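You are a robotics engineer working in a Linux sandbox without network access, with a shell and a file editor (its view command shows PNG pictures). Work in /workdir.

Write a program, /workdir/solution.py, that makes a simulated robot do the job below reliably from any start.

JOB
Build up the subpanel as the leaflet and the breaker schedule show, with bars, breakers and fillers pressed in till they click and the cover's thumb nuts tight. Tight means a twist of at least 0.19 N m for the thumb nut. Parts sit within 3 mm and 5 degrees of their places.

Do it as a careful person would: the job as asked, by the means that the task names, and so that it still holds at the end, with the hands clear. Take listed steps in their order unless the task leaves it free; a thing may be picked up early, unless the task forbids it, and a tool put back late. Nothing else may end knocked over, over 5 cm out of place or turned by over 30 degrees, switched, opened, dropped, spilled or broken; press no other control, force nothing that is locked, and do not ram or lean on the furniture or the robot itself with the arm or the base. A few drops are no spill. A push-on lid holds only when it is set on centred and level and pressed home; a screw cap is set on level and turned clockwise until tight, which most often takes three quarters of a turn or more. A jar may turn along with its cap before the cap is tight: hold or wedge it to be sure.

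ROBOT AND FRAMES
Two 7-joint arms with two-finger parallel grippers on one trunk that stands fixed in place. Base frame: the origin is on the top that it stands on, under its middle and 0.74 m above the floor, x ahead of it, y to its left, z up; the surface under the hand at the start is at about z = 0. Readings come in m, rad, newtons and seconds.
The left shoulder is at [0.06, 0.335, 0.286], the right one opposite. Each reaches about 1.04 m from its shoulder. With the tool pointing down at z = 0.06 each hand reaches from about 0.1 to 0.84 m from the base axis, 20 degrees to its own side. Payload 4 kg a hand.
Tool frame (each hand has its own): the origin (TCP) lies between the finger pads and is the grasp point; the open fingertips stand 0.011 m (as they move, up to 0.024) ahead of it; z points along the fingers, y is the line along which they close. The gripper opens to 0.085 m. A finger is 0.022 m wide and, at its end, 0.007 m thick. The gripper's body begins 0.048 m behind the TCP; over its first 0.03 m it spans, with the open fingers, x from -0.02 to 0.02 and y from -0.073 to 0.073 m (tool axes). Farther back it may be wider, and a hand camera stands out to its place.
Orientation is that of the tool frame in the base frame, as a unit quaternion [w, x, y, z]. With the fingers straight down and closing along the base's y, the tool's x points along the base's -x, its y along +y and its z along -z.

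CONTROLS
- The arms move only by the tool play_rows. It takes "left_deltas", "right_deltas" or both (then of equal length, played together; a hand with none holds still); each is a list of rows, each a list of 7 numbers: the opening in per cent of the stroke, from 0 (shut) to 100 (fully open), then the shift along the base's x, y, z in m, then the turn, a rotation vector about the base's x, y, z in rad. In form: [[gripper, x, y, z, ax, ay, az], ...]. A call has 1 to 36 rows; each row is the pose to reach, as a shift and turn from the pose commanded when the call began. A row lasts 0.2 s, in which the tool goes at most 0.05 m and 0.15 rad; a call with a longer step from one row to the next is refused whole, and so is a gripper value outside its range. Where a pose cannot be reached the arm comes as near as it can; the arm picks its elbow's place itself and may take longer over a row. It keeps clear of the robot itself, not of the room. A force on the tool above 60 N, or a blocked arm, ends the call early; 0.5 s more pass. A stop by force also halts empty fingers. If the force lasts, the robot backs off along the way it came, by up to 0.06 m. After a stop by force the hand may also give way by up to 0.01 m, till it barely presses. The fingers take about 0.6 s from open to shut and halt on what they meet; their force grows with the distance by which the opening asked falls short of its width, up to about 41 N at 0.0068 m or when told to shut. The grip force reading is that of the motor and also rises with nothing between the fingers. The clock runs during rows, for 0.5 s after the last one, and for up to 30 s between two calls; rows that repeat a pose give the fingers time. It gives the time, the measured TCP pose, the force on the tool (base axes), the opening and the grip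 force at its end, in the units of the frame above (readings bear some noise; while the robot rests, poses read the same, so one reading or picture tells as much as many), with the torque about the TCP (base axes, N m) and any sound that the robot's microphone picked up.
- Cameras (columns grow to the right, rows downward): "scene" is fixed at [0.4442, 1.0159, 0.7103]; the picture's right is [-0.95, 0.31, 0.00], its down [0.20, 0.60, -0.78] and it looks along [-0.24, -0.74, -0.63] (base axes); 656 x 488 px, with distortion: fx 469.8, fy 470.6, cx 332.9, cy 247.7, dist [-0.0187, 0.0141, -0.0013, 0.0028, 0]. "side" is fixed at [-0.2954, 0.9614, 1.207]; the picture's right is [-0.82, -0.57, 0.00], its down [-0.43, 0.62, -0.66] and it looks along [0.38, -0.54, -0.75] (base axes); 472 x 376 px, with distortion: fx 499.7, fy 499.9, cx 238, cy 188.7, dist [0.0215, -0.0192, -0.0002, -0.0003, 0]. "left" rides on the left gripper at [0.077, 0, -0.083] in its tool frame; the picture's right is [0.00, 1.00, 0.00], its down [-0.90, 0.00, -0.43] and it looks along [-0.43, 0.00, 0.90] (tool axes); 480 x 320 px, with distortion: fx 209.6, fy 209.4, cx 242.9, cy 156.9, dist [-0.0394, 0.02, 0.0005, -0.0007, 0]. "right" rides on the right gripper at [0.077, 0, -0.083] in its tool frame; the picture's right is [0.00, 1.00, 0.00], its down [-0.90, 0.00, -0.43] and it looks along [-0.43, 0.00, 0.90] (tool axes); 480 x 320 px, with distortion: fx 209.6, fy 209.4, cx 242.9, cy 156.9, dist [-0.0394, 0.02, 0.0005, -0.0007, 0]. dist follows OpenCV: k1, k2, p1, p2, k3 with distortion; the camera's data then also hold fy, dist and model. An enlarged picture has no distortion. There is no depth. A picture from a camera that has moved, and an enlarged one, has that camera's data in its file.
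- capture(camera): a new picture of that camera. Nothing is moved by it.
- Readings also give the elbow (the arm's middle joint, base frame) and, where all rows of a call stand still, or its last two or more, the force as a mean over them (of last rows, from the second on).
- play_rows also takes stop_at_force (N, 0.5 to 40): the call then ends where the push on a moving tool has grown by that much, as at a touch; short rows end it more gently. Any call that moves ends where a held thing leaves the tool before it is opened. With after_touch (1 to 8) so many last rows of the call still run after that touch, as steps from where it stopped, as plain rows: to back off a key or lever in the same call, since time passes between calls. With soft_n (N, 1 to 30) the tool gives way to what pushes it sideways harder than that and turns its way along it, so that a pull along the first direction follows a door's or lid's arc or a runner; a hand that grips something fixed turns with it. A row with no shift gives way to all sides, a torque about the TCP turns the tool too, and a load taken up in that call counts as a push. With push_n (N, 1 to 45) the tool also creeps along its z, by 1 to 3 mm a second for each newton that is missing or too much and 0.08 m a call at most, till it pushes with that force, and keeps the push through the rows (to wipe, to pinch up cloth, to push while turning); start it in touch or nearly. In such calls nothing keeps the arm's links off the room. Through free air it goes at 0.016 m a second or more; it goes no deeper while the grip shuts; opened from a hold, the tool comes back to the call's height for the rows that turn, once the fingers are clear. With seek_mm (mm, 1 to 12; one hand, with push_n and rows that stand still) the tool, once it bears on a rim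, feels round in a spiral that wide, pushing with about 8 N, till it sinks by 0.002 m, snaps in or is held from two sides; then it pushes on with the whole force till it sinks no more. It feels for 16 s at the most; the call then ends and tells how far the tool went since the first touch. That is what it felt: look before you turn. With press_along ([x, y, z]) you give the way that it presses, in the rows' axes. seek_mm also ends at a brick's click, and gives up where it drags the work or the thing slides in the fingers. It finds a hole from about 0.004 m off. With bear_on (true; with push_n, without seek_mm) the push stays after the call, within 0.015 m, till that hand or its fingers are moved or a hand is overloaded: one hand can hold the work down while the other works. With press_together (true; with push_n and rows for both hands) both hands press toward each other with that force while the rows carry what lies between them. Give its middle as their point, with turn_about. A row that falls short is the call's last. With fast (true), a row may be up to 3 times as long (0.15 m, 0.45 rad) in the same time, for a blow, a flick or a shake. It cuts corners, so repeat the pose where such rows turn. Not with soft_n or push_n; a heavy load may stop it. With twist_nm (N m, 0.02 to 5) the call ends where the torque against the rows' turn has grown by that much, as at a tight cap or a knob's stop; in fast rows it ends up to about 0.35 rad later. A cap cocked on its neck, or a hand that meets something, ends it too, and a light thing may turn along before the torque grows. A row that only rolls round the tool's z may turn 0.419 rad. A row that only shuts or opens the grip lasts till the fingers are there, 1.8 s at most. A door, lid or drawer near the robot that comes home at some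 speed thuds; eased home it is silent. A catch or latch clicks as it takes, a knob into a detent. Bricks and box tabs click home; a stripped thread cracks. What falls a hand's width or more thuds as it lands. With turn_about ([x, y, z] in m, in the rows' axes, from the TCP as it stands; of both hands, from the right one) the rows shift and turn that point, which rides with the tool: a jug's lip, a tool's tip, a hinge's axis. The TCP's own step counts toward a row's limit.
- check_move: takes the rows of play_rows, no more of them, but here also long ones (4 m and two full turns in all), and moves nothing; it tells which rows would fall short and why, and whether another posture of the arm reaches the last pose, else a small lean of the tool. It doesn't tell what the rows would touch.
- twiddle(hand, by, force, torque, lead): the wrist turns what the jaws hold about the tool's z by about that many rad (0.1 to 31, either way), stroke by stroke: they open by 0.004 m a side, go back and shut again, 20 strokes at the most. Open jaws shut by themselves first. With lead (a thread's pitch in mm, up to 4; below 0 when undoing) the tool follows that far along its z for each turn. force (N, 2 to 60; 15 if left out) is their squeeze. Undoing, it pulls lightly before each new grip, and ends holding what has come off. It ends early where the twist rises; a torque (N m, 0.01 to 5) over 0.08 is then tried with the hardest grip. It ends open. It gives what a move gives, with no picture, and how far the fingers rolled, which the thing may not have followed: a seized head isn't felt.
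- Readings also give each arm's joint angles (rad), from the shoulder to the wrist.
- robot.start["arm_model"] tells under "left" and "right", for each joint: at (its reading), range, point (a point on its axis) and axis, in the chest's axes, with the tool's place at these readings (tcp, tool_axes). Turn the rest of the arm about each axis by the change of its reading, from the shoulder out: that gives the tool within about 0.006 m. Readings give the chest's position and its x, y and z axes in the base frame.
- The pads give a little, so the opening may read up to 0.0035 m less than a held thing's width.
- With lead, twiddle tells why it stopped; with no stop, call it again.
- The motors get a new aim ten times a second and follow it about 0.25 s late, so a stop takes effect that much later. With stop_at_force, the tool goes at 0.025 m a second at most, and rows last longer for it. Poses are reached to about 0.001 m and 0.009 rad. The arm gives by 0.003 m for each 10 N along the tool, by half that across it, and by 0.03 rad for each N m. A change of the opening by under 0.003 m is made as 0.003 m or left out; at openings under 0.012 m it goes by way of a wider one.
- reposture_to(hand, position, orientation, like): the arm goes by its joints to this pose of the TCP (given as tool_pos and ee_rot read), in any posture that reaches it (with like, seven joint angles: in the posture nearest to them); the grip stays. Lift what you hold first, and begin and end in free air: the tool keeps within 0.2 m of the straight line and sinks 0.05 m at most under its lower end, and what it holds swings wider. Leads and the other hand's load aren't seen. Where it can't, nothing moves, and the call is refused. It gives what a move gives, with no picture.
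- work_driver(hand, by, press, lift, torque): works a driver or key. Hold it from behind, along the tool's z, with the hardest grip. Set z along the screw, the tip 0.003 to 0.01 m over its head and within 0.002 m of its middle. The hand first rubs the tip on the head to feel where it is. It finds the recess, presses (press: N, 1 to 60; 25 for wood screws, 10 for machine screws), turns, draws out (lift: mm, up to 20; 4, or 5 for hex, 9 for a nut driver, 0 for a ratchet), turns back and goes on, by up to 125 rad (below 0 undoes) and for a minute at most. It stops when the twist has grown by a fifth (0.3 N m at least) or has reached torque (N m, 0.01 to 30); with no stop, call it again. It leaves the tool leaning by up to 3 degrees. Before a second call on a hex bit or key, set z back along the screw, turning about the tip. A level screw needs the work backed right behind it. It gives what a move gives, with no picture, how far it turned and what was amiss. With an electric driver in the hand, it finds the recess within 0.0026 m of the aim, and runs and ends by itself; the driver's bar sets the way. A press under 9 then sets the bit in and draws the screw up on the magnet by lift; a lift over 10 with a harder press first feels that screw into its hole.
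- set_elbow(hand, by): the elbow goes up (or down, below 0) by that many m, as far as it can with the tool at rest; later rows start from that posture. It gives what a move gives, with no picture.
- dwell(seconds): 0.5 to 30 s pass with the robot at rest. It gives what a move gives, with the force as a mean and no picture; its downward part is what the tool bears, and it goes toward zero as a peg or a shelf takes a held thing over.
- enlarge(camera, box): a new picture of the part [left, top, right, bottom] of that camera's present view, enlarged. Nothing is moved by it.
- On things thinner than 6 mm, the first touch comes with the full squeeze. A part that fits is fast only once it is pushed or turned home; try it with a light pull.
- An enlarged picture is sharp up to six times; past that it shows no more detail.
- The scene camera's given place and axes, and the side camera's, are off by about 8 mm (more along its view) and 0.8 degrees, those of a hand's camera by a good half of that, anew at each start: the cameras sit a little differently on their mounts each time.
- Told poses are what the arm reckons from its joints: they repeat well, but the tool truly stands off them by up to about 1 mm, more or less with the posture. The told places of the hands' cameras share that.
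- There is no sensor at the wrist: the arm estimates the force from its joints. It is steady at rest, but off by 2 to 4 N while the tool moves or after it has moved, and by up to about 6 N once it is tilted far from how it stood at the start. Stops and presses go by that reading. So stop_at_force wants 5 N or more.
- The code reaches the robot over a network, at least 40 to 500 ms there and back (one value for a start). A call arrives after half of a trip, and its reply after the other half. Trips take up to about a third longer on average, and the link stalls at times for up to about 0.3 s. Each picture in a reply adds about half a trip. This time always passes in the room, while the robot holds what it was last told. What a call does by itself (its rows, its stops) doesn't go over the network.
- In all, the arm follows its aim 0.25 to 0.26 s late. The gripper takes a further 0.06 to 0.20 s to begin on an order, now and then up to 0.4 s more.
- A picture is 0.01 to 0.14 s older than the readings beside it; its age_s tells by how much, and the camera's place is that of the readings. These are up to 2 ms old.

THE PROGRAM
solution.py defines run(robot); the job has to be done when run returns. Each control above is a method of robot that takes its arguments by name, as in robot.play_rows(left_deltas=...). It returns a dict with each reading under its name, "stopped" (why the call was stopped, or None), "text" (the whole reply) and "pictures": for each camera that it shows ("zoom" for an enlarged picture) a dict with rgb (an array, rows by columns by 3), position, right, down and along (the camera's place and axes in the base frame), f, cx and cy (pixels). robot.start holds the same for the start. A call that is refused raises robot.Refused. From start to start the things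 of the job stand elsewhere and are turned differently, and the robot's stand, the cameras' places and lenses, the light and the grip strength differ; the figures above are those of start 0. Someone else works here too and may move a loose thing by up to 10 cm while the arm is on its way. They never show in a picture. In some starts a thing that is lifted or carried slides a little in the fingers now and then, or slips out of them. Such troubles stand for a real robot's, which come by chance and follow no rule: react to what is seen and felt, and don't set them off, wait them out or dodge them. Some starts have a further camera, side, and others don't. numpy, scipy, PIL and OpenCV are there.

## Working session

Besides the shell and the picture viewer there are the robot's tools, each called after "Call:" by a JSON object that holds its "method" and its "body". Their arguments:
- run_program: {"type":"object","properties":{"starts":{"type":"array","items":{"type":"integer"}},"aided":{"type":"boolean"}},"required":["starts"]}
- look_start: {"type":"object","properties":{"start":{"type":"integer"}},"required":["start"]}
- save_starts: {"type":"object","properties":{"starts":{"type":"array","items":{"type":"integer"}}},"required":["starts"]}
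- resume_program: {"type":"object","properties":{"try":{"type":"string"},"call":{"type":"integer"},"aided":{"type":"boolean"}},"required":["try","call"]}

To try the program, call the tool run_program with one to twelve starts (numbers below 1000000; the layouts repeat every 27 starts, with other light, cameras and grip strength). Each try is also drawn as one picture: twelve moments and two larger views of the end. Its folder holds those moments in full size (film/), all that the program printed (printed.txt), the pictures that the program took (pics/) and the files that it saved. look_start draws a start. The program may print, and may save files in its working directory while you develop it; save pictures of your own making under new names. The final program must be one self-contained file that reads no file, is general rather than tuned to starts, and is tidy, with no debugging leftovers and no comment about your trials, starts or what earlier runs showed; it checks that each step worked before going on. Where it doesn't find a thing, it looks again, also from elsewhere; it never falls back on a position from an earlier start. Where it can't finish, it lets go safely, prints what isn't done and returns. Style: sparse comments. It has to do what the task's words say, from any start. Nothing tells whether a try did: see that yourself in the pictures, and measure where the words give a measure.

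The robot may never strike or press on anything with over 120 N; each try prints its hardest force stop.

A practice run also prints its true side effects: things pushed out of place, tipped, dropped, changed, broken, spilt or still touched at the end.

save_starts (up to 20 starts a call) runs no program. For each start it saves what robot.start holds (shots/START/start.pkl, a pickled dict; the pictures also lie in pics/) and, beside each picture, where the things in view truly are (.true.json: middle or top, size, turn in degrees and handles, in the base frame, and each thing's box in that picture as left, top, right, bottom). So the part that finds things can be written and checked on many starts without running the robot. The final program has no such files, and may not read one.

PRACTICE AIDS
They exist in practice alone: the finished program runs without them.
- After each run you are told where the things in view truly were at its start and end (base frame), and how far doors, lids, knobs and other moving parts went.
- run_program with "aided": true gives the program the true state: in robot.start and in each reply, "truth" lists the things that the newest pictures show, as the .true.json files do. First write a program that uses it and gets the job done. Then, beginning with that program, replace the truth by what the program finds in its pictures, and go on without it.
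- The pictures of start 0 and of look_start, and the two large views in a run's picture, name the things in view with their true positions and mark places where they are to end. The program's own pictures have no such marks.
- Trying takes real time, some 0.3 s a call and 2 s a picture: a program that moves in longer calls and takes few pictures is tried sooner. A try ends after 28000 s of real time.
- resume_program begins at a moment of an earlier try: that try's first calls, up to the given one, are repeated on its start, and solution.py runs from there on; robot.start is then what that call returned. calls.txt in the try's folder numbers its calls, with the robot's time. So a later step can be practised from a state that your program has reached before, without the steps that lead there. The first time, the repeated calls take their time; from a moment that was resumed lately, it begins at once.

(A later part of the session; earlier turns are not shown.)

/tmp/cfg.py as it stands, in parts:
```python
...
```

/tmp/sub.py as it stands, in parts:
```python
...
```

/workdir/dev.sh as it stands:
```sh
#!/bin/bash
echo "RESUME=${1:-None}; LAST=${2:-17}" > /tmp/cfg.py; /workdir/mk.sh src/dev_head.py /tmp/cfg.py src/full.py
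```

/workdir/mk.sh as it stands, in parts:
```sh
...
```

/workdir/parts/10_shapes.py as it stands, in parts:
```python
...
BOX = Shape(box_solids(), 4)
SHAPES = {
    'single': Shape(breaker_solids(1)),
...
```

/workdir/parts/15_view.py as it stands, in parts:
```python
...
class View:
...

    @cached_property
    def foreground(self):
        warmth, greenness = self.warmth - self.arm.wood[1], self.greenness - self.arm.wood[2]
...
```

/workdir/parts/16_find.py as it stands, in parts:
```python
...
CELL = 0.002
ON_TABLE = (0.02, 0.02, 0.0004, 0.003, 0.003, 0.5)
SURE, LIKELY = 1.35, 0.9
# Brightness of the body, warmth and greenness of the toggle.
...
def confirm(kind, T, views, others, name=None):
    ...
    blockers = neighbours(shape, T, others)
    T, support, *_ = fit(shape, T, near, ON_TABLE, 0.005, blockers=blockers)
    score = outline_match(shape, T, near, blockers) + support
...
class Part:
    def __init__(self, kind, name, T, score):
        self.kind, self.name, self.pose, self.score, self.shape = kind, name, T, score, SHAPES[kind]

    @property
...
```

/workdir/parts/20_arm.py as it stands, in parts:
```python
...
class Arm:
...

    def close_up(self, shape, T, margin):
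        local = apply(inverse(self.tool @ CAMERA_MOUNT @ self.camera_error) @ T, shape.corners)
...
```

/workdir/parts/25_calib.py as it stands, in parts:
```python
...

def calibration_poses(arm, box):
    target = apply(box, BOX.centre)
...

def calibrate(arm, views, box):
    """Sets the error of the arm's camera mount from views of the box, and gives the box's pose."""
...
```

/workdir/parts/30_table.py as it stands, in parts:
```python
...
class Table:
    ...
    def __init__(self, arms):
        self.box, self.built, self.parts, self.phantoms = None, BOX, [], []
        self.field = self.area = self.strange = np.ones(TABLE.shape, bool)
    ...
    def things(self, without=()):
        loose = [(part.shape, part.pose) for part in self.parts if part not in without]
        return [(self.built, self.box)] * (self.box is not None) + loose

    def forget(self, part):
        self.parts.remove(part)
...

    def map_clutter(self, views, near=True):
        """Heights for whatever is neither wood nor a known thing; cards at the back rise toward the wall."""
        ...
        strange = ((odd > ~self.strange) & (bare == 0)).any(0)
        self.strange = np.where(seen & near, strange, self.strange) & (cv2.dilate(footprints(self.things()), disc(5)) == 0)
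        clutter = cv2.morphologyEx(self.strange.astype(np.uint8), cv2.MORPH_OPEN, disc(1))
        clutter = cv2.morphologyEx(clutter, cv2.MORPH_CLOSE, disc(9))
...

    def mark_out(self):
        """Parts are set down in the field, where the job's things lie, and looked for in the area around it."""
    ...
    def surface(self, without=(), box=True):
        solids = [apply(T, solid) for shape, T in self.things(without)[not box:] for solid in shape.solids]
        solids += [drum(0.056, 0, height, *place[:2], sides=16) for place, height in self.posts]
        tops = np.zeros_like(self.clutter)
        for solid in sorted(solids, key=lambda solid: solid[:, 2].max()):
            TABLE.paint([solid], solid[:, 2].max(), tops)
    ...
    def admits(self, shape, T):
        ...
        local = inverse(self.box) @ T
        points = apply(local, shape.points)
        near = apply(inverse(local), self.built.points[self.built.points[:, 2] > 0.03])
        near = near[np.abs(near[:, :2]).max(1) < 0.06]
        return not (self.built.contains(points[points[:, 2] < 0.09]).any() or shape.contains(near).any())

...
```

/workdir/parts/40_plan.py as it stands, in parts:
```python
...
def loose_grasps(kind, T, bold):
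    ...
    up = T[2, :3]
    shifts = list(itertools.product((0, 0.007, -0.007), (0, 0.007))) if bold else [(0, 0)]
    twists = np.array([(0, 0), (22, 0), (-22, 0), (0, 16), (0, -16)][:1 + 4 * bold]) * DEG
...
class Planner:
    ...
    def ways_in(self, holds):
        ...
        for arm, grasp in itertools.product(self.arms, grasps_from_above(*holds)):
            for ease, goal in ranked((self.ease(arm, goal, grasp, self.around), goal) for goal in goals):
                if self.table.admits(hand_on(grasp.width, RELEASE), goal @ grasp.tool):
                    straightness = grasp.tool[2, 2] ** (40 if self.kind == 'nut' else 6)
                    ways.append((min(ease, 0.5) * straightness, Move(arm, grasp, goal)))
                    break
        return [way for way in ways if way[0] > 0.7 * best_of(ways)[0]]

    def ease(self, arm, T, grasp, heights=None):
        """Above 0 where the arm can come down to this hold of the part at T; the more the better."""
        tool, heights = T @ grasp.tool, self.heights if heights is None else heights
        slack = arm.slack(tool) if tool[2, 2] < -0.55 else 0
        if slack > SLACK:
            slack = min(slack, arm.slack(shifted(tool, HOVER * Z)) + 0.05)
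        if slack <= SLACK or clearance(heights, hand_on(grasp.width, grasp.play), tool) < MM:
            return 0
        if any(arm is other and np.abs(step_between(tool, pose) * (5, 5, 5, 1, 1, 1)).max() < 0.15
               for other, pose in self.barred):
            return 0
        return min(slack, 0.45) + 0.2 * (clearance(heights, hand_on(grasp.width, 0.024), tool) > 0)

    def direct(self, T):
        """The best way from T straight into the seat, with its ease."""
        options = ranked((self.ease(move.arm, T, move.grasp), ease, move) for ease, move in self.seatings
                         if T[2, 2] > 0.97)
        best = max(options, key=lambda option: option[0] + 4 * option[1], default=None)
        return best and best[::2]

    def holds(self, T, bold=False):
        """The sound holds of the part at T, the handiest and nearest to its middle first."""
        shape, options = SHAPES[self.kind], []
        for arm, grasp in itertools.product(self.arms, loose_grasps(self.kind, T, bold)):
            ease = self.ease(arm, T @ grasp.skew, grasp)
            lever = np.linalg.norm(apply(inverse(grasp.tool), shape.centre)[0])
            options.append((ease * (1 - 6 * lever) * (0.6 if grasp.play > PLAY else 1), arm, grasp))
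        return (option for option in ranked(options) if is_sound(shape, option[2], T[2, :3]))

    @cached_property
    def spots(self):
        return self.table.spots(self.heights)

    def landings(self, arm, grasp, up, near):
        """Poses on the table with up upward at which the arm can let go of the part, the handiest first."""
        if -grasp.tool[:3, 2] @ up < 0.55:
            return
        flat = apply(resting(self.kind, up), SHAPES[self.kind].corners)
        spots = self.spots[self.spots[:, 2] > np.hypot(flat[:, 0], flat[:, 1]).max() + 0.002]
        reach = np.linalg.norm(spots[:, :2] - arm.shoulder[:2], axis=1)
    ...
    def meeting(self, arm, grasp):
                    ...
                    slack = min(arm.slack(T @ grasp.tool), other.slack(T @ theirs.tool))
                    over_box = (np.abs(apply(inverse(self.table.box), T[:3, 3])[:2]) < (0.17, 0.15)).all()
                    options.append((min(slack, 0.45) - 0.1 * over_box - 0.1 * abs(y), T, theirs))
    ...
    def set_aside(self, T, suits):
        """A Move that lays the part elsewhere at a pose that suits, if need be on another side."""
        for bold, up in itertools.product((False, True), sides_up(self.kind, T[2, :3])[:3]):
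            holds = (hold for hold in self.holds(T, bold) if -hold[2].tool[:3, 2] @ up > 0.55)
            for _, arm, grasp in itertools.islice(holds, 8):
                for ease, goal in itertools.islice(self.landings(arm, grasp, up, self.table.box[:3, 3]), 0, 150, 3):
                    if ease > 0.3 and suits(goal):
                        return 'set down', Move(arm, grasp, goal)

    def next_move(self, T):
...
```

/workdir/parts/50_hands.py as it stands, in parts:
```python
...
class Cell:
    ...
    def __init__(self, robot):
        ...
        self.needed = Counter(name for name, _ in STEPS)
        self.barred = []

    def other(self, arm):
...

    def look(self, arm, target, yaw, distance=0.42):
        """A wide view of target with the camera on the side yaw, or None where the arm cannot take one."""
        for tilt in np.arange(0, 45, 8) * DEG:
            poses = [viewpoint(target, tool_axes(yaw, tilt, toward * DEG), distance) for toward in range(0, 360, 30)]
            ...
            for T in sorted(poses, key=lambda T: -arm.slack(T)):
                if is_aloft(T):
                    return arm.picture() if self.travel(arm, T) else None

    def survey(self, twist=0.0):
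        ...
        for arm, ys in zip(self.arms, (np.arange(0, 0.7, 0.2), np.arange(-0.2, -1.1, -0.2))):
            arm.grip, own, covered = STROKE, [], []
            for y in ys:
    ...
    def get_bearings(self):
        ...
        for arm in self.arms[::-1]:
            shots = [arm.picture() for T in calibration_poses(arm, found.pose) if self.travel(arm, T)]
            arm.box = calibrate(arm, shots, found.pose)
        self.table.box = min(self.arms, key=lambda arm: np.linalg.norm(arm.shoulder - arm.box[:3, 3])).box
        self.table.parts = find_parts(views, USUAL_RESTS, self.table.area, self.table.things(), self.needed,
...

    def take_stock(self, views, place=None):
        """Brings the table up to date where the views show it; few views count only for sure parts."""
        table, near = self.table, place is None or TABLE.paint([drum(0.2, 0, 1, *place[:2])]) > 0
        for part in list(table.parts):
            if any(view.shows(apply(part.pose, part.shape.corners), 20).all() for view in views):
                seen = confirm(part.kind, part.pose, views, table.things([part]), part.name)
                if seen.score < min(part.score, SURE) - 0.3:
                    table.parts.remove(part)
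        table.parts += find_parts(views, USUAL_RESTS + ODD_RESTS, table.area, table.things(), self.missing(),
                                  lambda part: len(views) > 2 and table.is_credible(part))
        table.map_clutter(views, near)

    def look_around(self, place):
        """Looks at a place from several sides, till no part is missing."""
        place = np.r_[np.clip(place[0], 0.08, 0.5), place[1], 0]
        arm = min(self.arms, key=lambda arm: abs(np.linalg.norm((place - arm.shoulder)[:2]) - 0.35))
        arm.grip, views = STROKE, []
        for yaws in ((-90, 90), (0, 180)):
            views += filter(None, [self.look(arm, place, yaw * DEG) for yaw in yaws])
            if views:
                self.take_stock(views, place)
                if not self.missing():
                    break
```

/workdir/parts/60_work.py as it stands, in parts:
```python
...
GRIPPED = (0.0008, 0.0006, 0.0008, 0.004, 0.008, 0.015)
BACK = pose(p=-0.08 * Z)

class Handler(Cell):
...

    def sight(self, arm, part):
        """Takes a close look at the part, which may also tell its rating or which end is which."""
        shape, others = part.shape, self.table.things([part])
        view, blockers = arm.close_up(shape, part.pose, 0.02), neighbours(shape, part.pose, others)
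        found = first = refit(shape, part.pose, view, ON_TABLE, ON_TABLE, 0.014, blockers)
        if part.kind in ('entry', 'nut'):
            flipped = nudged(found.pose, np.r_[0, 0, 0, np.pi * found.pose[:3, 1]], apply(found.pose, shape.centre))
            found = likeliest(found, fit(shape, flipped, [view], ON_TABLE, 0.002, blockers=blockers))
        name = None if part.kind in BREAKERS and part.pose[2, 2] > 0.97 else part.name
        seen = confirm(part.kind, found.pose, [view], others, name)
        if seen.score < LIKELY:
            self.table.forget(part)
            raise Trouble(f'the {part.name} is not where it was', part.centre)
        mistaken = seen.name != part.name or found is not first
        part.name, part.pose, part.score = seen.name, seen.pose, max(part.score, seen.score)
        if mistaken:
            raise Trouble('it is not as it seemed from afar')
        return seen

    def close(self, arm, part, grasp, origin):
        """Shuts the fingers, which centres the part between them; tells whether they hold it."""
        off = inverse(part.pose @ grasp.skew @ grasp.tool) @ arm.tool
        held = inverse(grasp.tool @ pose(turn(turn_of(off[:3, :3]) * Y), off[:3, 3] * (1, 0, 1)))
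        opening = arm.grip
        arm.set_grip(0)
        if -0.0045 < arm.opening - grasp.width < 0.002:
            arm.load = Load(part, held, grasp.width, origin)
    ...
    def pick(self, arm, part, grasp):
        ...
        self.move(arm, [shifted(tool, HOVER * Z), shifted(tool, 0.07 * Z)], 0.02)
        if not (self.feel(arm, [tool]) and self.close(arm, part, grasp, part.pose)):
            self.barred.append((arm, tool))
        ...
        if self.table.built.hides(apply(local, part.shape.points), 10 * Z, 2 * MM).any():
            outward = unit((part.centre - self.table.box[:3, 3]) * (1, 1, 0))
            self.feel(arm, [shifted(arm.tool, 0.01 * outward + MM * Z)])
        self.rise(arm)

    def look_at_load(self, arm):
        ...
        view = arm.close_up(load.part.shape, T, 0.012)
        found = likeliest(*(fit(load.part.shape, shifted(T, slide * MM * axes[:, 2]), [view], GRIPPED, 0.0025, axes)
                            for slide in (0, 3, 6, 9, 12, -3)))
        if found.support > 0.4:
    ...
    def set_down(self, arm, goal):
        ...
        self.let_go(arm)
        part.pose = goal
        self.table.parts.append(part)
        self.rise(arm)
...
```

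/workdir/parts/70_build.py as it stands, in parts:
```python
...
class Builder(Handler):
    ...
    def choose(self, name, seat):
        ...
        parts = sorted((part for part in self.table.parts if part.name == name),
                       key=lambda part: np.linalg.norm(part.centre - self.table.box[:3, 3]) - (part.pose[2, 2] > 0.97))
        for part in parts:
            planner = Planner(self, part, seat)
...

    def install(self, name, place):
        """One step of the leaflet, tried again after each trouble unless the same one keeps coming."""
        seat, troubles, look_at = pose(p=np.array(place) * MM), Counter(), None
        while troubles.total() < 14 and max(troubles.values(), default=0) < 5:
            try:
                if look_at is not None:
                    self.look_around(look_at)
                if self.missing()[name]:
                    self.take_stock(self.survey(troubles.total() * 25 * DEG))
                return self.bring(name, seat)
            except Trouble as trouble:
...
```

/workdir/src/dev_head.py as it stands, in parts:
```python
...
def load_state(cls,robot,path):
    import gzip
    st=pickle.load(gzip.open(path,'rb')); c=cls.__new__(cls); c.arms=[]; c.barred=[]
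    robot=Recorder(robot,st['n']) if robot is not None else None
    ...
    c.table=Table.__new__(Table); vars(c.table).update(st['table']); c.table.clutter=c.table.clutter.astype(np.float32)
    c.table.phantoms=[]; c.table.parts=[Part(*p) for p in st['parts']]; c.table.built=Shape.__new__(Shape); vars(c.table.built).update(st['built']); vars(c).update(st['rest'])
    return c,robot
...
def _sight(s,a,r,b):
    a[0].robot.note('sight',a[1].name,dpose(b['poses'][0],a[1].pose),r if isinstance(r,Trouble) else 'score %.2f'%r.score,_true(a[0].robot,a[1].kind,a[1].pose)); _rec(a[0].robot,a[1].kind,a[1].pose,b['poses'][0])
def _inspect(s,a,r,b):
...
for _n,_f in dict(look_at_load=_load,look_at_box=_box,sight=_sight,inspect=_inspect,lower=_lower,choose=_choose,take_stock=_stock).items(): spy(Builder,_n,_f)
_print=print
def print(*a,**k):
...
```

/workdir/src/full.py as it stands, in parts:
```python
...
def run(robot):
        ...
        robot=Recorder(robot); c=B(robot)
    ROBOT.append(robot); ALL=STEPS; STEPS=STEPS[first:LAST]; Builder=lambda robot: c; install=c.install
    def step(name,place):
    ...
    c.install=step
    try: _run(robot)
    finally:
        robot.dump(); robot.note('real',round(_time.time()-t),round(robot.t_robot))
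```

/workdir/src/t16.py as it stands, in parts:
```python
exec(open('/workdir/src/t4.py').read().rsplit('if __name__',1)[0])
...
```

```bash
cd /workdir; python3 - <<'E'
exec(open('/workdir/src/sub.py').read())
open('/workdir/parts/35_strays.py','a').write('''

def anneal(kind, views, masks, R, centres):
    """Climbs from the best of many poses to where the views show the part's edges within their masks."""
    shape, tries, middle = SHAPES[kind], 1, centres.mean(0)
    for step, keep in ((4, 1500), (3, 600), (2, 300), (1.3, 100), (0.8, 50), (0.6, 12)):
        scores = np.zeros(len(R))
        for view, mask in zip(views, masks):
            slopes = view.slopes(step * MM * view.focal / np.linalg.norm(view.camera[:3, 3] - middle))
            slopes = np.array([mask * (image - cv2.blur(image, (25, 25)) + 0.9) - 1 for image in slopes])
            slopes[:, [0, -1]] = slopes[..., [0, -1]] = -0.1
            for k in range(0, len(R), 2000):
                scores[k:k + 2000] += edge_evidence(kind, R[k:k + 2000], centres[k:k + 2000], view, slopes)
        best = scores.reshape(-1, tries).argmax(1) + np.arange(0, len(R), tries)
        best, tries = best[np.argsort(-scores[best])[:keep]], 20
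        moves = RANDOM.normal(size=(len(best), tries, 6)) * step * MM * np.sign(np.arange(tries))[:, None]
        moves = moves.reshape(-1, 6)
        R = Rotation.from_rotvec(1.2 * moves[:, 3:] / shape.radius).as_matrix() @ R[best].repeat(tries, 0)
        centres = centres[best].repeat(tries, 0) + 0.8 * moves[:, :3]
    return [pose(r, centre - r @ shape.centre) for r, centre in zip(R[::tries], centres[::tries])]


def changes(before, after):
    """Where two pictures from the same place differ."""
    old, new = (cv2.GaussianBlur(view.edge_image[..., :3], (0, 0), 1) for view in (before, after))
    new = new * np.median(old / new, axis=(0, 1))
    step = np.maximum(new - cv2.dilate(old, disc(1)), cv2.erode(old, disc(1)) - new).max(2)
    return cv2.morphologyEx((step > 6).astype(np.uint8), cv2.MORPH_OPEN, disc(1))


def find_fallen(name, views, masks, table, place):
    """The part in any pose near place, from views with masks of where it may show; None where it is not seen."""
    kind = KINDS[name]
    shape = SHAPES[kind]
    chance = np.max([np.prod([view.on_plane(mask, z, 0.5) for view, mask in zip(views, masks)], 0)
                     for z in np.arange(0.008, 0.1, 0.012)], 0) * TABLE.paint([drum(0.2, 0, 1, *place[:2])])
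    if chance.max() < 0.1:
        return None
    surface = table.surface()
    R, centres = map(np.concatenate, zip(*(tumbles(kind, 10000, chance.astype(float), surface) for _ in range(20))))
    blockers = table.things()
    found = max((fit(shape, T, views, (0.003,) * 3 + (0.1,) * 3, 0.003, blockers=neighbours(shape, T, blockers))
                 for T in anneal(kind, views, masks, R, centres)), key=lambda found: found.evidence)
    return Part(kind, name, found.pose, found.support, fallen=True) if found.support > 0.45 else None
''')
sub('16_find','''    def __init__(self, kind, name, T, score):
        self.kind, self.name, self.pose, self.score, self.shape = kind, name, T, score, SHAPES[kind]
''','''    def __init__(self, kind, name, T, score, fallen=False):
        self.kind, self.name, self.pose, self.score, self.shape = kind, name, T, score, SHAPES[kind]
        self.fallen = fallen
''')
sub('16_find','''ON_TABLE = (0.02, 0.02, 0.0004, 0.003, 0.003, 0.5)
''','''# How far a part may be off along and about the axes; a nut's turn means nothing.
ON_TABLE = {kind: (0.02, 0.02, 0.0004, 0.003, 0.003, 0.003 if kind == 'nut' else 0.5) for kind in SHAPES}
''')
sub('16_find','fit(shape, T, near, ON_TABLE, 0.005','fit(shape, T, near, ON_TABLE[kind], 0.005')
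cut('60_work','    def sight','    def close','''    def sight(self, arm, part):
        """Takes a close look at the part, which may also tell its rating or which end is which."""
        shape, others, spread = part.shape, self.table.things([part]), ON_TABLE[part.kind]
        view, blockers = arm.close_up(shape, part.pose, 0.02), neighbours(shape, part.pose, others)
        if part.fallen:
            found = fit(shape, part.pose, [view], FALLEN, 0.003, blockers=blockers)
            if found.support > 0.6 * part.score:
                part.pose = found.pose
                return
            self.table.parts.remove(part)
            raise Trouble(f'the {part.name} is not where it seemed to lie', part.centre)
        found = first = refit(shape, part.pose, view, spread, spread, 0.014, blockers)
        if part.kind in ('entry', 'nut'):
            flipped = nudged(found.pose, np.r_[0, 0, 0, np.pi * found.pose[:3, 1]], apply(found.pose, shape.centre))
            found = likeliest(found, fit(shape, flipped, [view], spread, 0.002, blockers=blockers))
        name = None if part.kind in BREAKERS and part.pose[2, 2] > 0.97 else part.name
        seen = confirm(part.kind, found.pose, [view], others, name)
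        if seen.score < LIKELY:
            self.table.forget(part)
            raise Trouble(f'the {part.name} is not where it was', part.centre)
        mistaken = seen.name != part.name or found is not first
        part.name, part.pose, part.score = seen.name, seen.pose, max(part.score, seen.score)
        if mistaken:
            raise Trouble('it is not as it seemed from afar')

''')
sub('60_work','BACK = pose','FALLEN = (0.002, 0.002, 0.001, 0.02, 0.02, 0.03)\nBACK = pose')
sub('60_work','self.close(arm, part, grasp, part.pose)):','self.close(arm, part, grasp, None if part.fallen else part.pose)):')
sub('60_work','''            outward = unit((part.centre - self.table.box[:3, 3]) * (1, 1, 0))
            self.feel(arm, [shifted(arm.tool, 0.01 * outward + MM * Z)])
''','''            outward = unit((part.centre - self.table.box[:3, 3]) * (1, 1, 0))
            self.feel(arm, [shifted(arm.tool, (-0.012 if self.table.in_box(part.centre) else 0.01) * outward + MM * Z)])
''')
sub('60_work','''        part.pose = goal
''','''        part.pose, part.score, part.fallen = goal, SURE, False
''')
sub('60_work','''for slide in (0, 3, 6, 9, 12, -3)))''','''for slide in SLIDES))''')
sub('60_work','shifted(T, slide * MM * axes[:, 2])','shifted(T, axes @ slide)')
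sub('60_work','BACK = pose','SLIDES = np.array([(0, 0, z) for z in (0, 3, 6, 9, 12, -3)] + [(-4, 0, 0), (4, 0, 0)]) * MM\nBACK = pose')
sub('30_table','''    def forget(self, part):''','''    def in_box(self, point, margin=0.0):
        return (np.abs(apply(inverse(self.box), point)[:2]) < BOX.corners.max(0)[:2] + margin).all()

    def forget(self, part):''')
sub('30_table','''        tops = np.zeros_like(self.clutter)
''','''        solids += [apply(self.box, PAN)]
        tops = np.zeros_like(self.clutter)
''')
sub('30_table','self.box, self.built, self.parts, self.phantoms = None, BOX, [], []','self.box, self.built, self.parts, self.phantoms = None, BOX, [], []')
sub('30_table','solids += [apply(self.box, PAN)]','solids += [] if self.box is None else [apply(self.box, PAN)]')
sub('10_shapes','SHAPES = {','PAN = block((-79.5, 79.5), (-80, 80), (3, 20)) * MM\nSHAPES = {')
sub('40_plan',"over_box = (np.abs(apply(inverse(self.table.box), T[:3, 3])[:2]) < (0.17, 0.15)).all()","over_box = self.table.in_box(T[:3, 3], 0.04)")
cut('25_calib','def calibration_poses','def calibrate','''def orbit(arm, target, tilts, distances, count):
    """Poses for views of target from sides as different as can be."""
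    leans = [(0, 0)] + list(itertools.product(np.array(tilts) * DEG, np.arange(0, 360, 30) * DEG))
    options = [viewpoint(target, tool_axes(yaw * DEG, *lean), distance)
               for lean in leans for yaw in range(0, 360, 30) for distance in distances]
    options = [T for T in options if arm.slack(T) > 0.2 and is_aloft(T)]
    chosen = options[:1]
    while options and len(chosen) < count:
        chosen.append(max(options, key=lambda T: min(
            3 * np.linalg.norm(T[:3, 2] - C[:3, 2]) + np.linalg.norm(T[:3, 0] - C[:3, 0]) for C in chosen)))
    return sorted(chosen, key=lambda T: arm.posture(T)[6])


''')
sub('50_hands','''            shots = [arm.picture() for T in calibration_poses(arm, found.pose) if self.travel(arm, T)]
            arm.box = calibrate(arm, shots, found.pose)
''','''            poses = orbit(arm, apply(found.pose, BOX.centre), (18, 32, 46), (0.31, 0.4), 6)
            arm.box = calibrate(arm, [arm.picture() for T in poses if self.travel(arm, T)], found.pose)
''')
sub('50_hands','        self.barred = []\n','        self.barred, self.box_view = [], None\n')
cut('50_hands','    def take_stock',None,'''    def take_stock(self, views, place=None):
        """Brings the table up to date where the views show it; views of one place count only for sure parts."""
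        table = self.table
        for part in list(table.parts):
            if not part.fallen and any(view.shows(apply(part.pose, part.shape.corners), 20).all() for view in views):
                seen = confirm(part.kind, part.pose, views, table.things([part]), part.name)
                if seen.score < min(part.score, SURE) - 0.3:
                    table.parts.remove(part)
        table.parts += find_parts(views, USUAL_RESTS + ODD_RESTS, table.area, table.things(), self.missing(),
                                  lambda part: place is None and table.is_credible(part))
        table.map_clutter(views, place)

    def arm_for(self, place):
        return min(self.arms, key=lambda arm: abs(np.linalg.norm((place - arm.shoulder)[:2]) - 0.35))

    def look_around(self, place):
        """Looks at a place from several sides, till no part is missing."""
        place, views = np.r_[np.clip(place[0], 0.08, 0.5), place[1], 0], []
        for yaws in ((-90, 90), (0, 180)):
            views += filter(None, [self.look(self.arm_for(place), place, yaw * DEG) for yaw in yaws])
            if views:
                self.take_stock(views, place)
                if not self.missing():
                    break

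    def remember_box(self):
        """Takes the picture against which a part that falls into the box will show."""
        middle = apply(self.table.box, BOX.centre)
        for arm, yaw in itertools.product(sorted(self.arms, key=lambda arm: arm.parked), (np.pi, 0)):
            self.box_view = self.look(arm, middle, yaw, 0.28, 0.2)
            if self.box_view:
                break

    def search_box(self):
        """Looks for missing parts where the box has changed."""
        before = self.box_view
        if before and self.travel(before.arm, before.tool):
            before.arm.set_grip(STROKE)
            view = before.arm.picture()
            changed = changes(before, view) * view.silhouette([(BOX, self.table.box)], 15)
            if changed.sum() > 60:
                mask = cv2.dilate(cv2.morphologyEx(changed, cv2.MORPH_CLOSE, disc(15)), disc(6)).astype(np.float32)
                place = TABLE.point(*np.argwhere(view.on_plane(changed, 0.04, 0)).mean(0)) + 0.04 * Z
                self.search(before.arm, place, 0.04, [view], [mask])

    def search(self, arm, place, margin, views, masks):
        """Looks for missing parts in any pose within margin of place, adding to the views and masks given."""
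        table = self.table
        for name in self.missing():
            shape = SHAPES[KINDS[name]]
            for T in orbit(arm, place, (14, 26), (0.28, 0.34), 5):
                if self.travel(arm, T):
                    views.append(arm.close_up(shape, pose(p=place - shape.centre), margin))
                    masks.append(table.unexplained(views[-1]))
            part = find_fallen(name, views, masks, table, place)
            table.parts += [part] if part else []
        table.map_clutter(views, place)
''')
sub('50_hands','''    def look(self, arm, target, yaw, distance=0.42):''','''    def look(self, arm, target, yaw, distance=0.42, lean=0.75):''')
sub('50_hands','for tilt in np.arange(0, 45, 8) * DEG:','for tilt in np.arange(0, lean, 8 * DEG):')
sub('50_hands','''                if is_aloft(T):
                    return arm.picture() if self.travel(arm, T) else None
''','''                if is_aloft(T):
                    return self.view_from(arm, T)
''')
sub('50_hands','''    def look(self''','''    def view_from(self, arm, T):
        if self.travel(arm, T):
            if arm.grip < STROKE:
                arm.set_grip(STROKE)
            return arm.picture()

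    def look(self''')
sub('50_hands','''        if before and self.travel(before.arm, before.tool):
            before.arm.set_grip(STROKE)
            view = before.arm.picture()
''','''        view = before and self.view_from(before.arm, before.tool)
        if view:
''')
sub('50_hands','arm.grip, own, covered = STROKE, [], []','own, covered = [], []')
sub('30_table','def map_clutter(self, views, near=True):','def map_clutter(self, views, place=None):')
sub('30_table','''        self.strange = np.where(seen & near, strange, self.strange) & (cv2.dilate(footprints(self.things()), disc(5)) == 0)
''','''        if place is not None:
            seen &= TABLE.paint([drum(0.2, 0, 1, *place[:2])]) > 0
        self.strange = np.where(seen, strange, self.strange) & (cv2.dilate(footprints(self.things()), disc(5)) == 0)
''')
sub('30_table','''    def mark_out(self):''','''    def unexplained(self, view):
        """Where in the view a fallen part may show: not on wood, and less so on a known part."""
        loose = [(part.shape, part.pose) for part in self.parts if part.kind != 'cover']
        return (cv2.dilate(view.foreground, disc(4)) * (1 - 0.5 * view.silhouette(loose, 2))).astype(np.float32)

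    def mark_out(self):''')
cut('70_build','''            try:
                if look_at is not None:''','''                return self.bring(name, seat)''','''            try:
                self.find_again(name, look_at, troubles.total())
''')
sub('70_build','''    def install(self''','''    def find_again(self, name, place, round_):
        """Looks around place, then into the box, then for any pose at place, and last over the whole table."""
        if place is not None:
            self.look_around(place)
            if self.missing()[name]:
                self.search_box()
            if self.missing()[name] and not self.table.in_box(place, -0.06):
                self.search(self.arm_for(place), place * (1, 1, 0), 0.1, [], [])
        if self.missing()[name]:
            self.take_stock(self.survey(round_ * 25 * DEG))

    def install(self''')
sub('70_build','''        seat, troubles, look_at = pose(p=np.array(place) * MM), Counter(), None
''','''        seat, troubles, look_at = pose(p=np.array(place) * MM), Counter(), None
        self.remember_box()
''')
sub('70_build','- (part.pose[2, 2] > 0.97))','- (part.pose[2, 2] > 0.97)\n                       - 2 * part.fallen)')
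# planner
cut('40_plan','    def ease(self','    def holds(self','''    def ease(self, arm, T, grasp, snug=False):
        """Above 0 where the arm can come down to this hold of the part at T; the more the better.

        A snug hold may go down into the box.
        """
        tool, hand = T @ grasp.tool, hand_on(grasp.width, grasp.play)
        slack = arm.slack(tool) if tool[2, 2] < -0.55 else 0
        if slack > SLACK:
            slack = min(slack, arm.slack(shifted(tool, HOVER * Z)) + 0.05)
        if slack <= SLACK or clearance(self.around if snug else self.heights, hand, tool) < MM:
            return 0
        if any(arm is other and np.abs(step_between(tool, pose) * (5, 5, 5, 1, 1, 1)).max() < 0.15
               for other, pose in self.barred):
            return 0
        if snug and not self.table.admits(hand, tool):
            return 0
        return min(slack, 0.45) + 0.2 * (clearance(self.heights, hand_on(grasp.width, 0.024), tool) > 0)

    def direct(self, T):
        """The best way from T straight into the seat, with its ease."""
        options = ranked((self.ease(move.arm, T, move.grasp, self.table.in_box(T[:3, 3])), ease, move)
                         for ease, move in self.seatings
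                         if T[2, 2] > 0.97 or T[2, 2] > 0.8 and is_sound(SHAPES[self.kind], move.grasp, T[2, :3]))
        best = max(options, key=lambda option: option[0] + 4 * option[1], default=None)
        return best and best[::2]

''')
sub('40_plan','''            for ease, goal in ranked((self.ease(arm, goal, grasp, self.around), goal) for goal in goals):
                if self.table.admits(hand_on(grasp.width, RELEASE), goal @ grasp.tool):
                    straightness = grasp.tool[2, 2] ** (40 if self.kind == 'nut' else 6)
                    ways.append((min(ease, 0.5) * straightness, Move(arm, grasp, goal)))
                    break
''','''            for ease, goal in ranked((self.ease(arm, goal, grasp, self.around), goal) for goal in goals):
                if self.table.admits(hand_on(grasp.width, RELEASE), goal @ grasp.tool):
                    straightness = grasp.tool[2, 2] ** (40 if self.kind == 'nut' else 6)
                    ways.append((min(ease, 0.5) * straightness, Move(arm, grasp, goal)))
                    break
''')
E
grep -n "self.ease\|\.ease(" parts/*.py | cut -c1-170
```

```text
parts/40_plan.py:113:            for ease, goal in ranked((self.ease(arm, goal, grasp, self.around), goal) for goal in goals):
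parts/40_plan.py:140:        options = ranked((self.ease(move.arm, T, move.grasp, self.table.in_box(T[:3, 3])), ease, move)
parts/40_plan.py:150:            ease = self.ease(arm, T @ grasp.skew, grasp)
parts/40_plan.py:173:                yield from ranked((self.ease(arm, T, grasp), T) for T in poses)
```

```bash
cd /workdir; python3 - <<'E'
exec(open('/workdir/src/sub.py').read())
cut('40_plan','    def ease(self','    @cached_property\n    def spots','''    def ease(self, arm, T, grasp, heights=None):
        """Above 0 where the arm can come down to this hold of the part at T; the more the better."""
        tool, heights = T @ grasp.tool, self.heights if heights is None else heights
        slack = arm.slack(tool) if tool[2, 2] < -0.55 else 0
        if slack > SLACK:
            slack = min(slack, arm.slack(shifted(tool, HOVER * Z)) + 0.05)
        if slack <= SLACK or clearance(heights, hand_on(grasp.width, grasp.play), tool) < MM:
            return 0
        if any(arm is other and np.abs(step_between(tool, pose) * (5, 5, 5, 1, 1, 1)).max() < 0.15
               for other, pose in self.barred):
            return 0
        return min(slack, 0.45) + 0.2 * (clearance(heights, hand_on(grasp.width, 0.024), tool) > 0)

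    def snug_ease(self, arm, T, grasp):
        """The same for a hand that may also reach into the narrows of the box."""
        ease = self.ease(arm, T, grasp)
        if not ease and self.table.in_box(T[:3, 3], 0.05):
            ease = 0.5 * self.ease(arm, T, grasp, self.around)
            return ease and ease * self.table.admits(hand_on(grasp.width, grasp.play), T @ grasp.tool)
        return ease

    def direct(self, T):
        """The best way from T straight into the seat, with its ease."""
        judge = self.snug_ease if self.table.in_box(T[:3, 3]) else self.ease
        options = ranked((judge(move.arm, T, move.grasp), ease, move) for ease, move in self.seatings
                         if T[2, 2] > 0.97 or T[2, 2] > 0.8 and is_sound(SHAPES[self.kind], move.grasp, T[2, :3]))
        best = max(options, key=lambda option: option[0] + 4 * option[1], default=None)
        return best and best[::2]

    def holds(self, T, bold=False):
        """The sound holds of the part at T, the handiest and nearest to its middle first."""
        shape, options = SHAPES[self.kind], []
        for arm, grasp in itertools.product(self.arms, loose_grasps(self.kind, T, bold)):
            ease = (self.snug_ease if bold else self.ease)(arm, T @ grasp.skew, grasp)
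            lever = np.linalg.norm(apply(inverse(grasp.tool), shape.centre)[0])
            options.append((ease * (1 - 6 * lever) * (0.6 if grasp.play > PLAY else 1), arm, grasp))
        return (option for option in ranked(options) if is_sound(shape, option[2], T[2, :3]))

''')
sub('40_plan','(0, 0.007, -0.007), (0, 0.007))','(0, 0.007, -0.007), (0, 0.004, 0.009))')
sub('40_plan','''        for bold, up in itertools.product((False, True), sides_up(self.kind, T[2, :3])[:3]):
            holds = (hold for hold in self.holds(T, bold) if -hold[2].tool[:3, 2] @ up > 0.55)
            for _, arm, grasp in itertools.islice(holds, 8):
                for ease, goal in itertools.islice(self.landings(arm, grasp, up, self.table.box[:3, 3]), 0, 150, 3):
                    if ease > 0.3 and suits(goal):
                        return 'set down', Move(arm, grasp, goal)
''','''        for bold in (False, True):
            for up, holds in zip(sides_up(self.kind, T[2, :3]), itertools.tee(self.holds(T, bold), 3)):
                for _, arm, grasp in itertools.islice((hold for hold in holds if -hold[2].tool[:3, 2] @ up > 0.55), 8):
                    for ease, goal in itertools.islice(self.landings(arm, grasp, up, self.table.box[:3, 3]), 0, 150, 3):
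                        if ease > 0.3 and suits(goal):
                            return 'set down', Move(arm, grasp, goal)
''')
sub('10_shapes','PAN = block((-79.5, 79.5), (-80, 80), (3, 20)) * MM','PAN = Shape([block((-79.5, 79.5), (-80, 80), (3, 21))], 50)')
sub('30_table','''        solids += [] if self.box is None else [apply(self.box, PAN)]
''','')
sub('30_table','''        solids = [apply(T, solid) for shape, T in self.things(without)[not box:] for solid in shape.solids]
''','''        things = [(PAN, self.box), *self.things(without)][0 if box else 2:]
        solids = [apply(T, solid) for shape, T in things for solid in shape.solids]
''')
sub('30_table','''        loose = [(part.shape, part.pose) for part in self.parts if part not in without]
        return [(self.built, self.box)] * (self.box is not None) + loose
''','''        return [(self.built, self.box)] + [(part.shape, part.pose) for part in self.parts if part not in without]
''')
sub('30_table','= None, BOX, [], []','= pose(p=-Z), BOX, [], []')
sub('30_table','''        points = apply(local, shape.points)
''','''        points = apply(local, shape.points)
        points = points[points[:, 2] < 0.09]
''')
sub('30_table','''        return not (self.built.contains(points[points[:, 2] < 0.09]).any() or shape.contains(near).any())''','''        return not (PAN.contains(points).any() or self.built.contains(points).any() or shape.contains(near).any())''')
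sub('60_work','''            self.table.parts.remove(part)
            self.rise(arm)
            raise''','''            self.table.parts.remove(part)
            self.rise(arm)
            raise''')
# dev
sub('/workdir/src/dev_head.py',"c.arms=[]; c.barred=[]","c.arms=[]; c.barred=[]; c.box_view=None")
sub('/workdir/src/dev_head.py',"    c.table.phantoms=[];","    c.table.posts=[(p[0],p[-1]) for p in c.table.posts]; c.table.phantoms=[];")
sub('/workdir/src/t4.py',"c.table.phantoms=getattr(","c.table.posts=[(p[0],p[-1]) for p in c.table.posts]; c.table.phantoms=getattr(")
sub('/workdir/src/dev_head.py',"r if isinstance(r,Trouble) else 'score %.2f'%r.score,","r if isinstance(r,Trouble) else 'score %.2f'%a[1].score,")
sub('/workdir/src/dev_head.py',"_print=print",'''_ff=find_fallen
def find_fallen(name,views,masks,table,place):
    robot=views[0].arm.robot; t=_time.process_time(); part=_ff(name,views,masks,table,place)
    pickle.dump(dict(name=name,views=[v.n for v in views],ref=CELLS[0].box_view and CELLS[0].box_view.n,place=place,box=table.box,built=vars(table.built),parts=[(p.kind,p.name,p.pose,p.score) for p in table.parts],found=part and (part.pose,part.score),truth=robot.truth),open(f'fallen_{robot.n}.pkl','wb'))
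    robot.note('fallen',name,'%.0fs'%(_time.process_time()-t),*((apply(inverse(table.box),part.centre)*1000,'up',part.pose[2,:3],'support %.2f'%part.score,_true(robot,part.kind,part.pose)) if part else ['not found']))
    if part: _rec(robot,part.kind,part.pose)
    return part
CELLS=[]
_print=print''')
sub('/workdir/src/full.py',"    ROBOT.append(robot);","    CELLS.append(c); ROBOT.append(robot);")
sub('/workdir/src/full.py','''    try: _run(robot)
    finally:
''','''    import cProfile,pstats; prof=cProfile.Profile() if PROFILE else None
    if DROPS: inject(c,robot)
    try: prof.runcall(_run,robot) if prof else _run(robot)
    finally:
        if prof: prof.dump_stats('prof.bin')
        robot.note('cpu',round(_time.process_time()))
''')
open('/workdir/src/full.py','a').write('''
def inject(c,robot):
    """Dev only: lets go of the part on its way over the box, once in each of the steps in DROPS."""
    rng=np.random.default_rng(int(abs(c.arms[0].readings['left_tool_pos'][0])*1e5)+SEED); lower=c.lower; install=c.install; todo=[]
    def step(name,place):
        k=_ALL.index((name,place)); todo[:]=[k] if k in DROPS else []
        done=install(name,place); robot.note('RESULT',k,name,done); _print('RESULT',k,name,done)
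        if not done:
            c.needed[name]-=1
            for p in [p for p in c.table.parts if p.fallen]: c.table.parts.remove(p); c.table.built=c.table.built.joined(p.shape,inverse(c.table.box)@p.pose)
        return True
    def drop(arm,goal,seek):
        if not todo: return lower(arm,goal,seek)
        todo.clear(); c.park(c.other(arm))
        T=shifted(arm.box@goal@inverse(arm.load.pose),max(HOVER-goal[2,3],0.045)*Z)
        poses=arm.spaced(c.route(arm,T),0.045); margin=0.1 if arm.load.part.kind=='cover' else 0.01
        ks=[k for k,P in enumerate(poses[:-1]) if c.table.in_box(P[:3,3],margin) and k>0] or [len(poses)-2]
        k=rng.choice(ks); poses=poses[:k+2]; start=arm.tool[:3,3]
        if len(poses)>36: arm.follow(poses[:-20],0.045); poses=poses[-20:]
        rows=arm.rows(poses); name=arm.load.part.name; arm.grip=min(STROKE,arm.load.width+0.02); arm.load=None
        for r in rows[-2:]: r[0]=100*arm.grip/STROKE
        arm.call('play_rows',**{arm.name+'_deltas':rows}); back=start-arm.tool[:3,3]
        raise Trouble(f'the {name} DROPPED',arm.tool[:3,3]+back*0.03/max(0.15,np.linalg.norm(back)))
    c.install=step; c.lower=drop
_ALL=list(STEPS)
''')
open('/workdir/dev.sh','w').write('''#!/bin/bash
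echo "RESUME=${1:-None}; LAST=${2:-17}; DROPS=${3:-None}; PROFILE=${4:-0}; SEED=${5:-0}" > /tmp/cfg.py; /workdir/mk.sh src/dev_head.py /tmp/cfg.py src/full.py
''')
E
./dev.sh None 17 "(4,5,6,7,8,9,10,11,12,13,14,15,16)" 1; OMP_NUM_THREADS=1 timeout 570 python3 src/t4.py runs/023_start35 runs/023_start31
```

```text
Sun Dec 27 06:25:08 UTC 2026
35 [ 32. -28.] 31s ca:LdLs12 ca:Rs ne:Lps gr:RpdRs 60:R40dRs 15:RdRdRs 20:RdRs 10:RdRs 20:RdRs12 30:R60dRdLs 15:RdRs12 20:RdRs12 co:Ls fi:Rs fi:Rs th:LdLs th:Rs
31 [ 32. -53.] 23s ca:LdRs12 ca:LdRs12 ne:RpdRs10 gr:RpdRs10 60:RdRdRs 15:RdRs 20:RdRdRs 10:R60dRdRs 20:RdRdRs 30:Rs 15:RdRdRs 20:RdRs co:Rs fi:Rs fi:Rs th:Rs th:Rs
```

```bash
cd /workdir; grep -h "STATE [04] " runs/023_start{27,30,31,43}/trace.txt; ./dev.sh "('/workdir/runs/023_start31/state_4.pkl',4)" 17 "(4,5,6,7,8,9,10,11,12,13,14,15,16)" 1
```

```text
    STATE 0 at call 68
    STATE 4 at call 170
    STATE 0 at call 83
    STATE 4 at call 250
    STATE 0 at call 83
    STATE 4 at call 252
    STATE 0 at call 83
    STATE 4 at call 253
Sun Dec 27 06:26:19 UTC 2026
```

Call:
{"method": "resume_program", "body": {"try": "023_start31", "call": 252, "aided": true}}

```text
start 31: the program ran to its end; ended at 6533 s after 1721 calls; force stops 0; side effects: none; picture: runs/025_start31/film.png
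truly, at the start (base frame, m): cable entry middle [0.074, -0.116, 0.017], turned -57.0 degrees; cable entry middle [0.161, -0.264, 0.017], turned 75.0 degrees; subpanel cover middle [0.371, -0.223, 0.016], turned -93.0 degrees; double breaker middle [0.323, -0.71, 0.025], turned -74.0 degrees; single breaker middle [0.065, -0.894, 0.012], turned 93.0 degrees; single breaker middle [0.212, -0.86, 0.012], turned -5.0 degrees; single breaker middle [0.602, -0.877, 0.012], turned 62.0 degrees; single breaker middle [0.046, -0.671, 0.012], turned -19.0 degrees; double breaker middle [0.486, -0.804, 0.036], turned -98.0 degrees; single breaker middle [0.41, -0.919, 0.012], turned -35.0 degrees; single breaker middle [0.478, -0.549, 0.012], turned 158.0 degrees; neutral bar middle [0.151, -0.478, 0.007], turned -9.0 degrees; ground bar middle [0.163, -0.652, 0.007], turned -9.0 degrees; filler plate middle [0.472, -0.651, 0.012], turned 131.0 degrees; thumb nut middle [0.383, -0.808, 0.008], turned 5.0 degrees; filler plate middle [0.31, -0.798, 0.012], turned 178.0 degrees
truly, at the end (base frame, m): cable entry middle [0.424, -0.58, 0.044], turned 90.0 degrees; cable entry middle [0.424, -0.48, 0.044], turned -89.0 degrees; subpanel cover middle [0.32, -0.529, 0.077], turned -90.0 degrees; double breaker middle [0.359, -0.48, 0.052], turned 90.0 degrees; single breaker middle [0.281, -0.568, 0.051], turned 90.0 degrees; single breaker middle [0.281, -0.593, 0.051], turned -90.0 degrees; single breaker middle [0.359, -0.568, 0.052], turned -90.0 degrees; single breaker middle [0.281, -0.492, 0.052], turned 90.0 degrees; double breaker middle [0.281, -0.53, 0.052], turned 90.0 degrees; single breaker middle [0.359, -0.517, 0.052], turned -90.0 degrees; single breaker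 middle [0.359, -0.543, 0.052], turned 90.0 degrees; neutral bar middle [0.32, -0.432, 0.015], turned -90.0 degrees; ground bar middle [0.32, -0.628, 0.015], turned -90.0 degrees; filler plate middle [0.416, -0.626, 0.076], turned -163.0 degrees; thumb nut middle [0.253, -0.329, 0.012], turned 159.0 degrees; filler plate middle [0.281, -0.465, 0.071], turned -90.0 degrees
Trouble with the 60 A breaker: the 60 A breaker DROPPED
RESULT 4 60 A breaker True
Trouble with the 15 A breaker: the 15 A breaker DROPPED
RESULT 5 15 A breaker True
Trouble with the 20 A breaker: the 20 A breaker DROPPED
RESULT 6 20 A breaker True
Trouble with the 10 A breaker: the 10 A breaker DROPPED
Trouble with the 10 A breaker: the fingers missed the 10 A breaker
RESULT 7 10 A breaker True
Trouble with the 20 A breaker: the 20 A breaker DROPPED
RESULT 8 20 A breaker True
Trouble with the 30 A breaker: the 30 A breaker DROPPED
RESULT 9 30 A breaker True
Trouble with the 15 A breaker: the 15 A breaker DROPPED
RESULT 10 15 A breaker True
Trouble with the 20 A breaker: the 20 A breaker DROPPED
RESULT 11 20 A breaker True
Trouble with the cover: the cover DROPPED
RESULT 12 cover True
Trouble with the filler: the filler DROPPED
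Trouble with the filler: the filler does not get nearer to its seat
Trouble with the filler: the filler does not get nearer to its seat
Trouble with the filler: the filler does not get nearer to its seat
Trouble with the filler: the filler does not get nearer to its seat
Trouble with the filler: the filler does not get nearer to its seat
RESULT 13 filler False
Trouble with the filler: the filler DROPPED
RESULT 14 filler True
Trouble with the thumb nut: the thumb nut DROPPED
RESULT 15 thumb nut False
Trouble with the thumb nut: the thumb nut DROPPED
Trouble with the thumb nut: no thumb nut is seen
Trouble with the thumb nut: no thumb nut is seen
Trouble with the thumb nut: no thumb nut is seen
Trouble with the thumb nut: no thumb nut is seen
Trouble with the thumb nut: no thumb nut is seen
RESULT 16 thumb nut False
The subpanel is built up.
```

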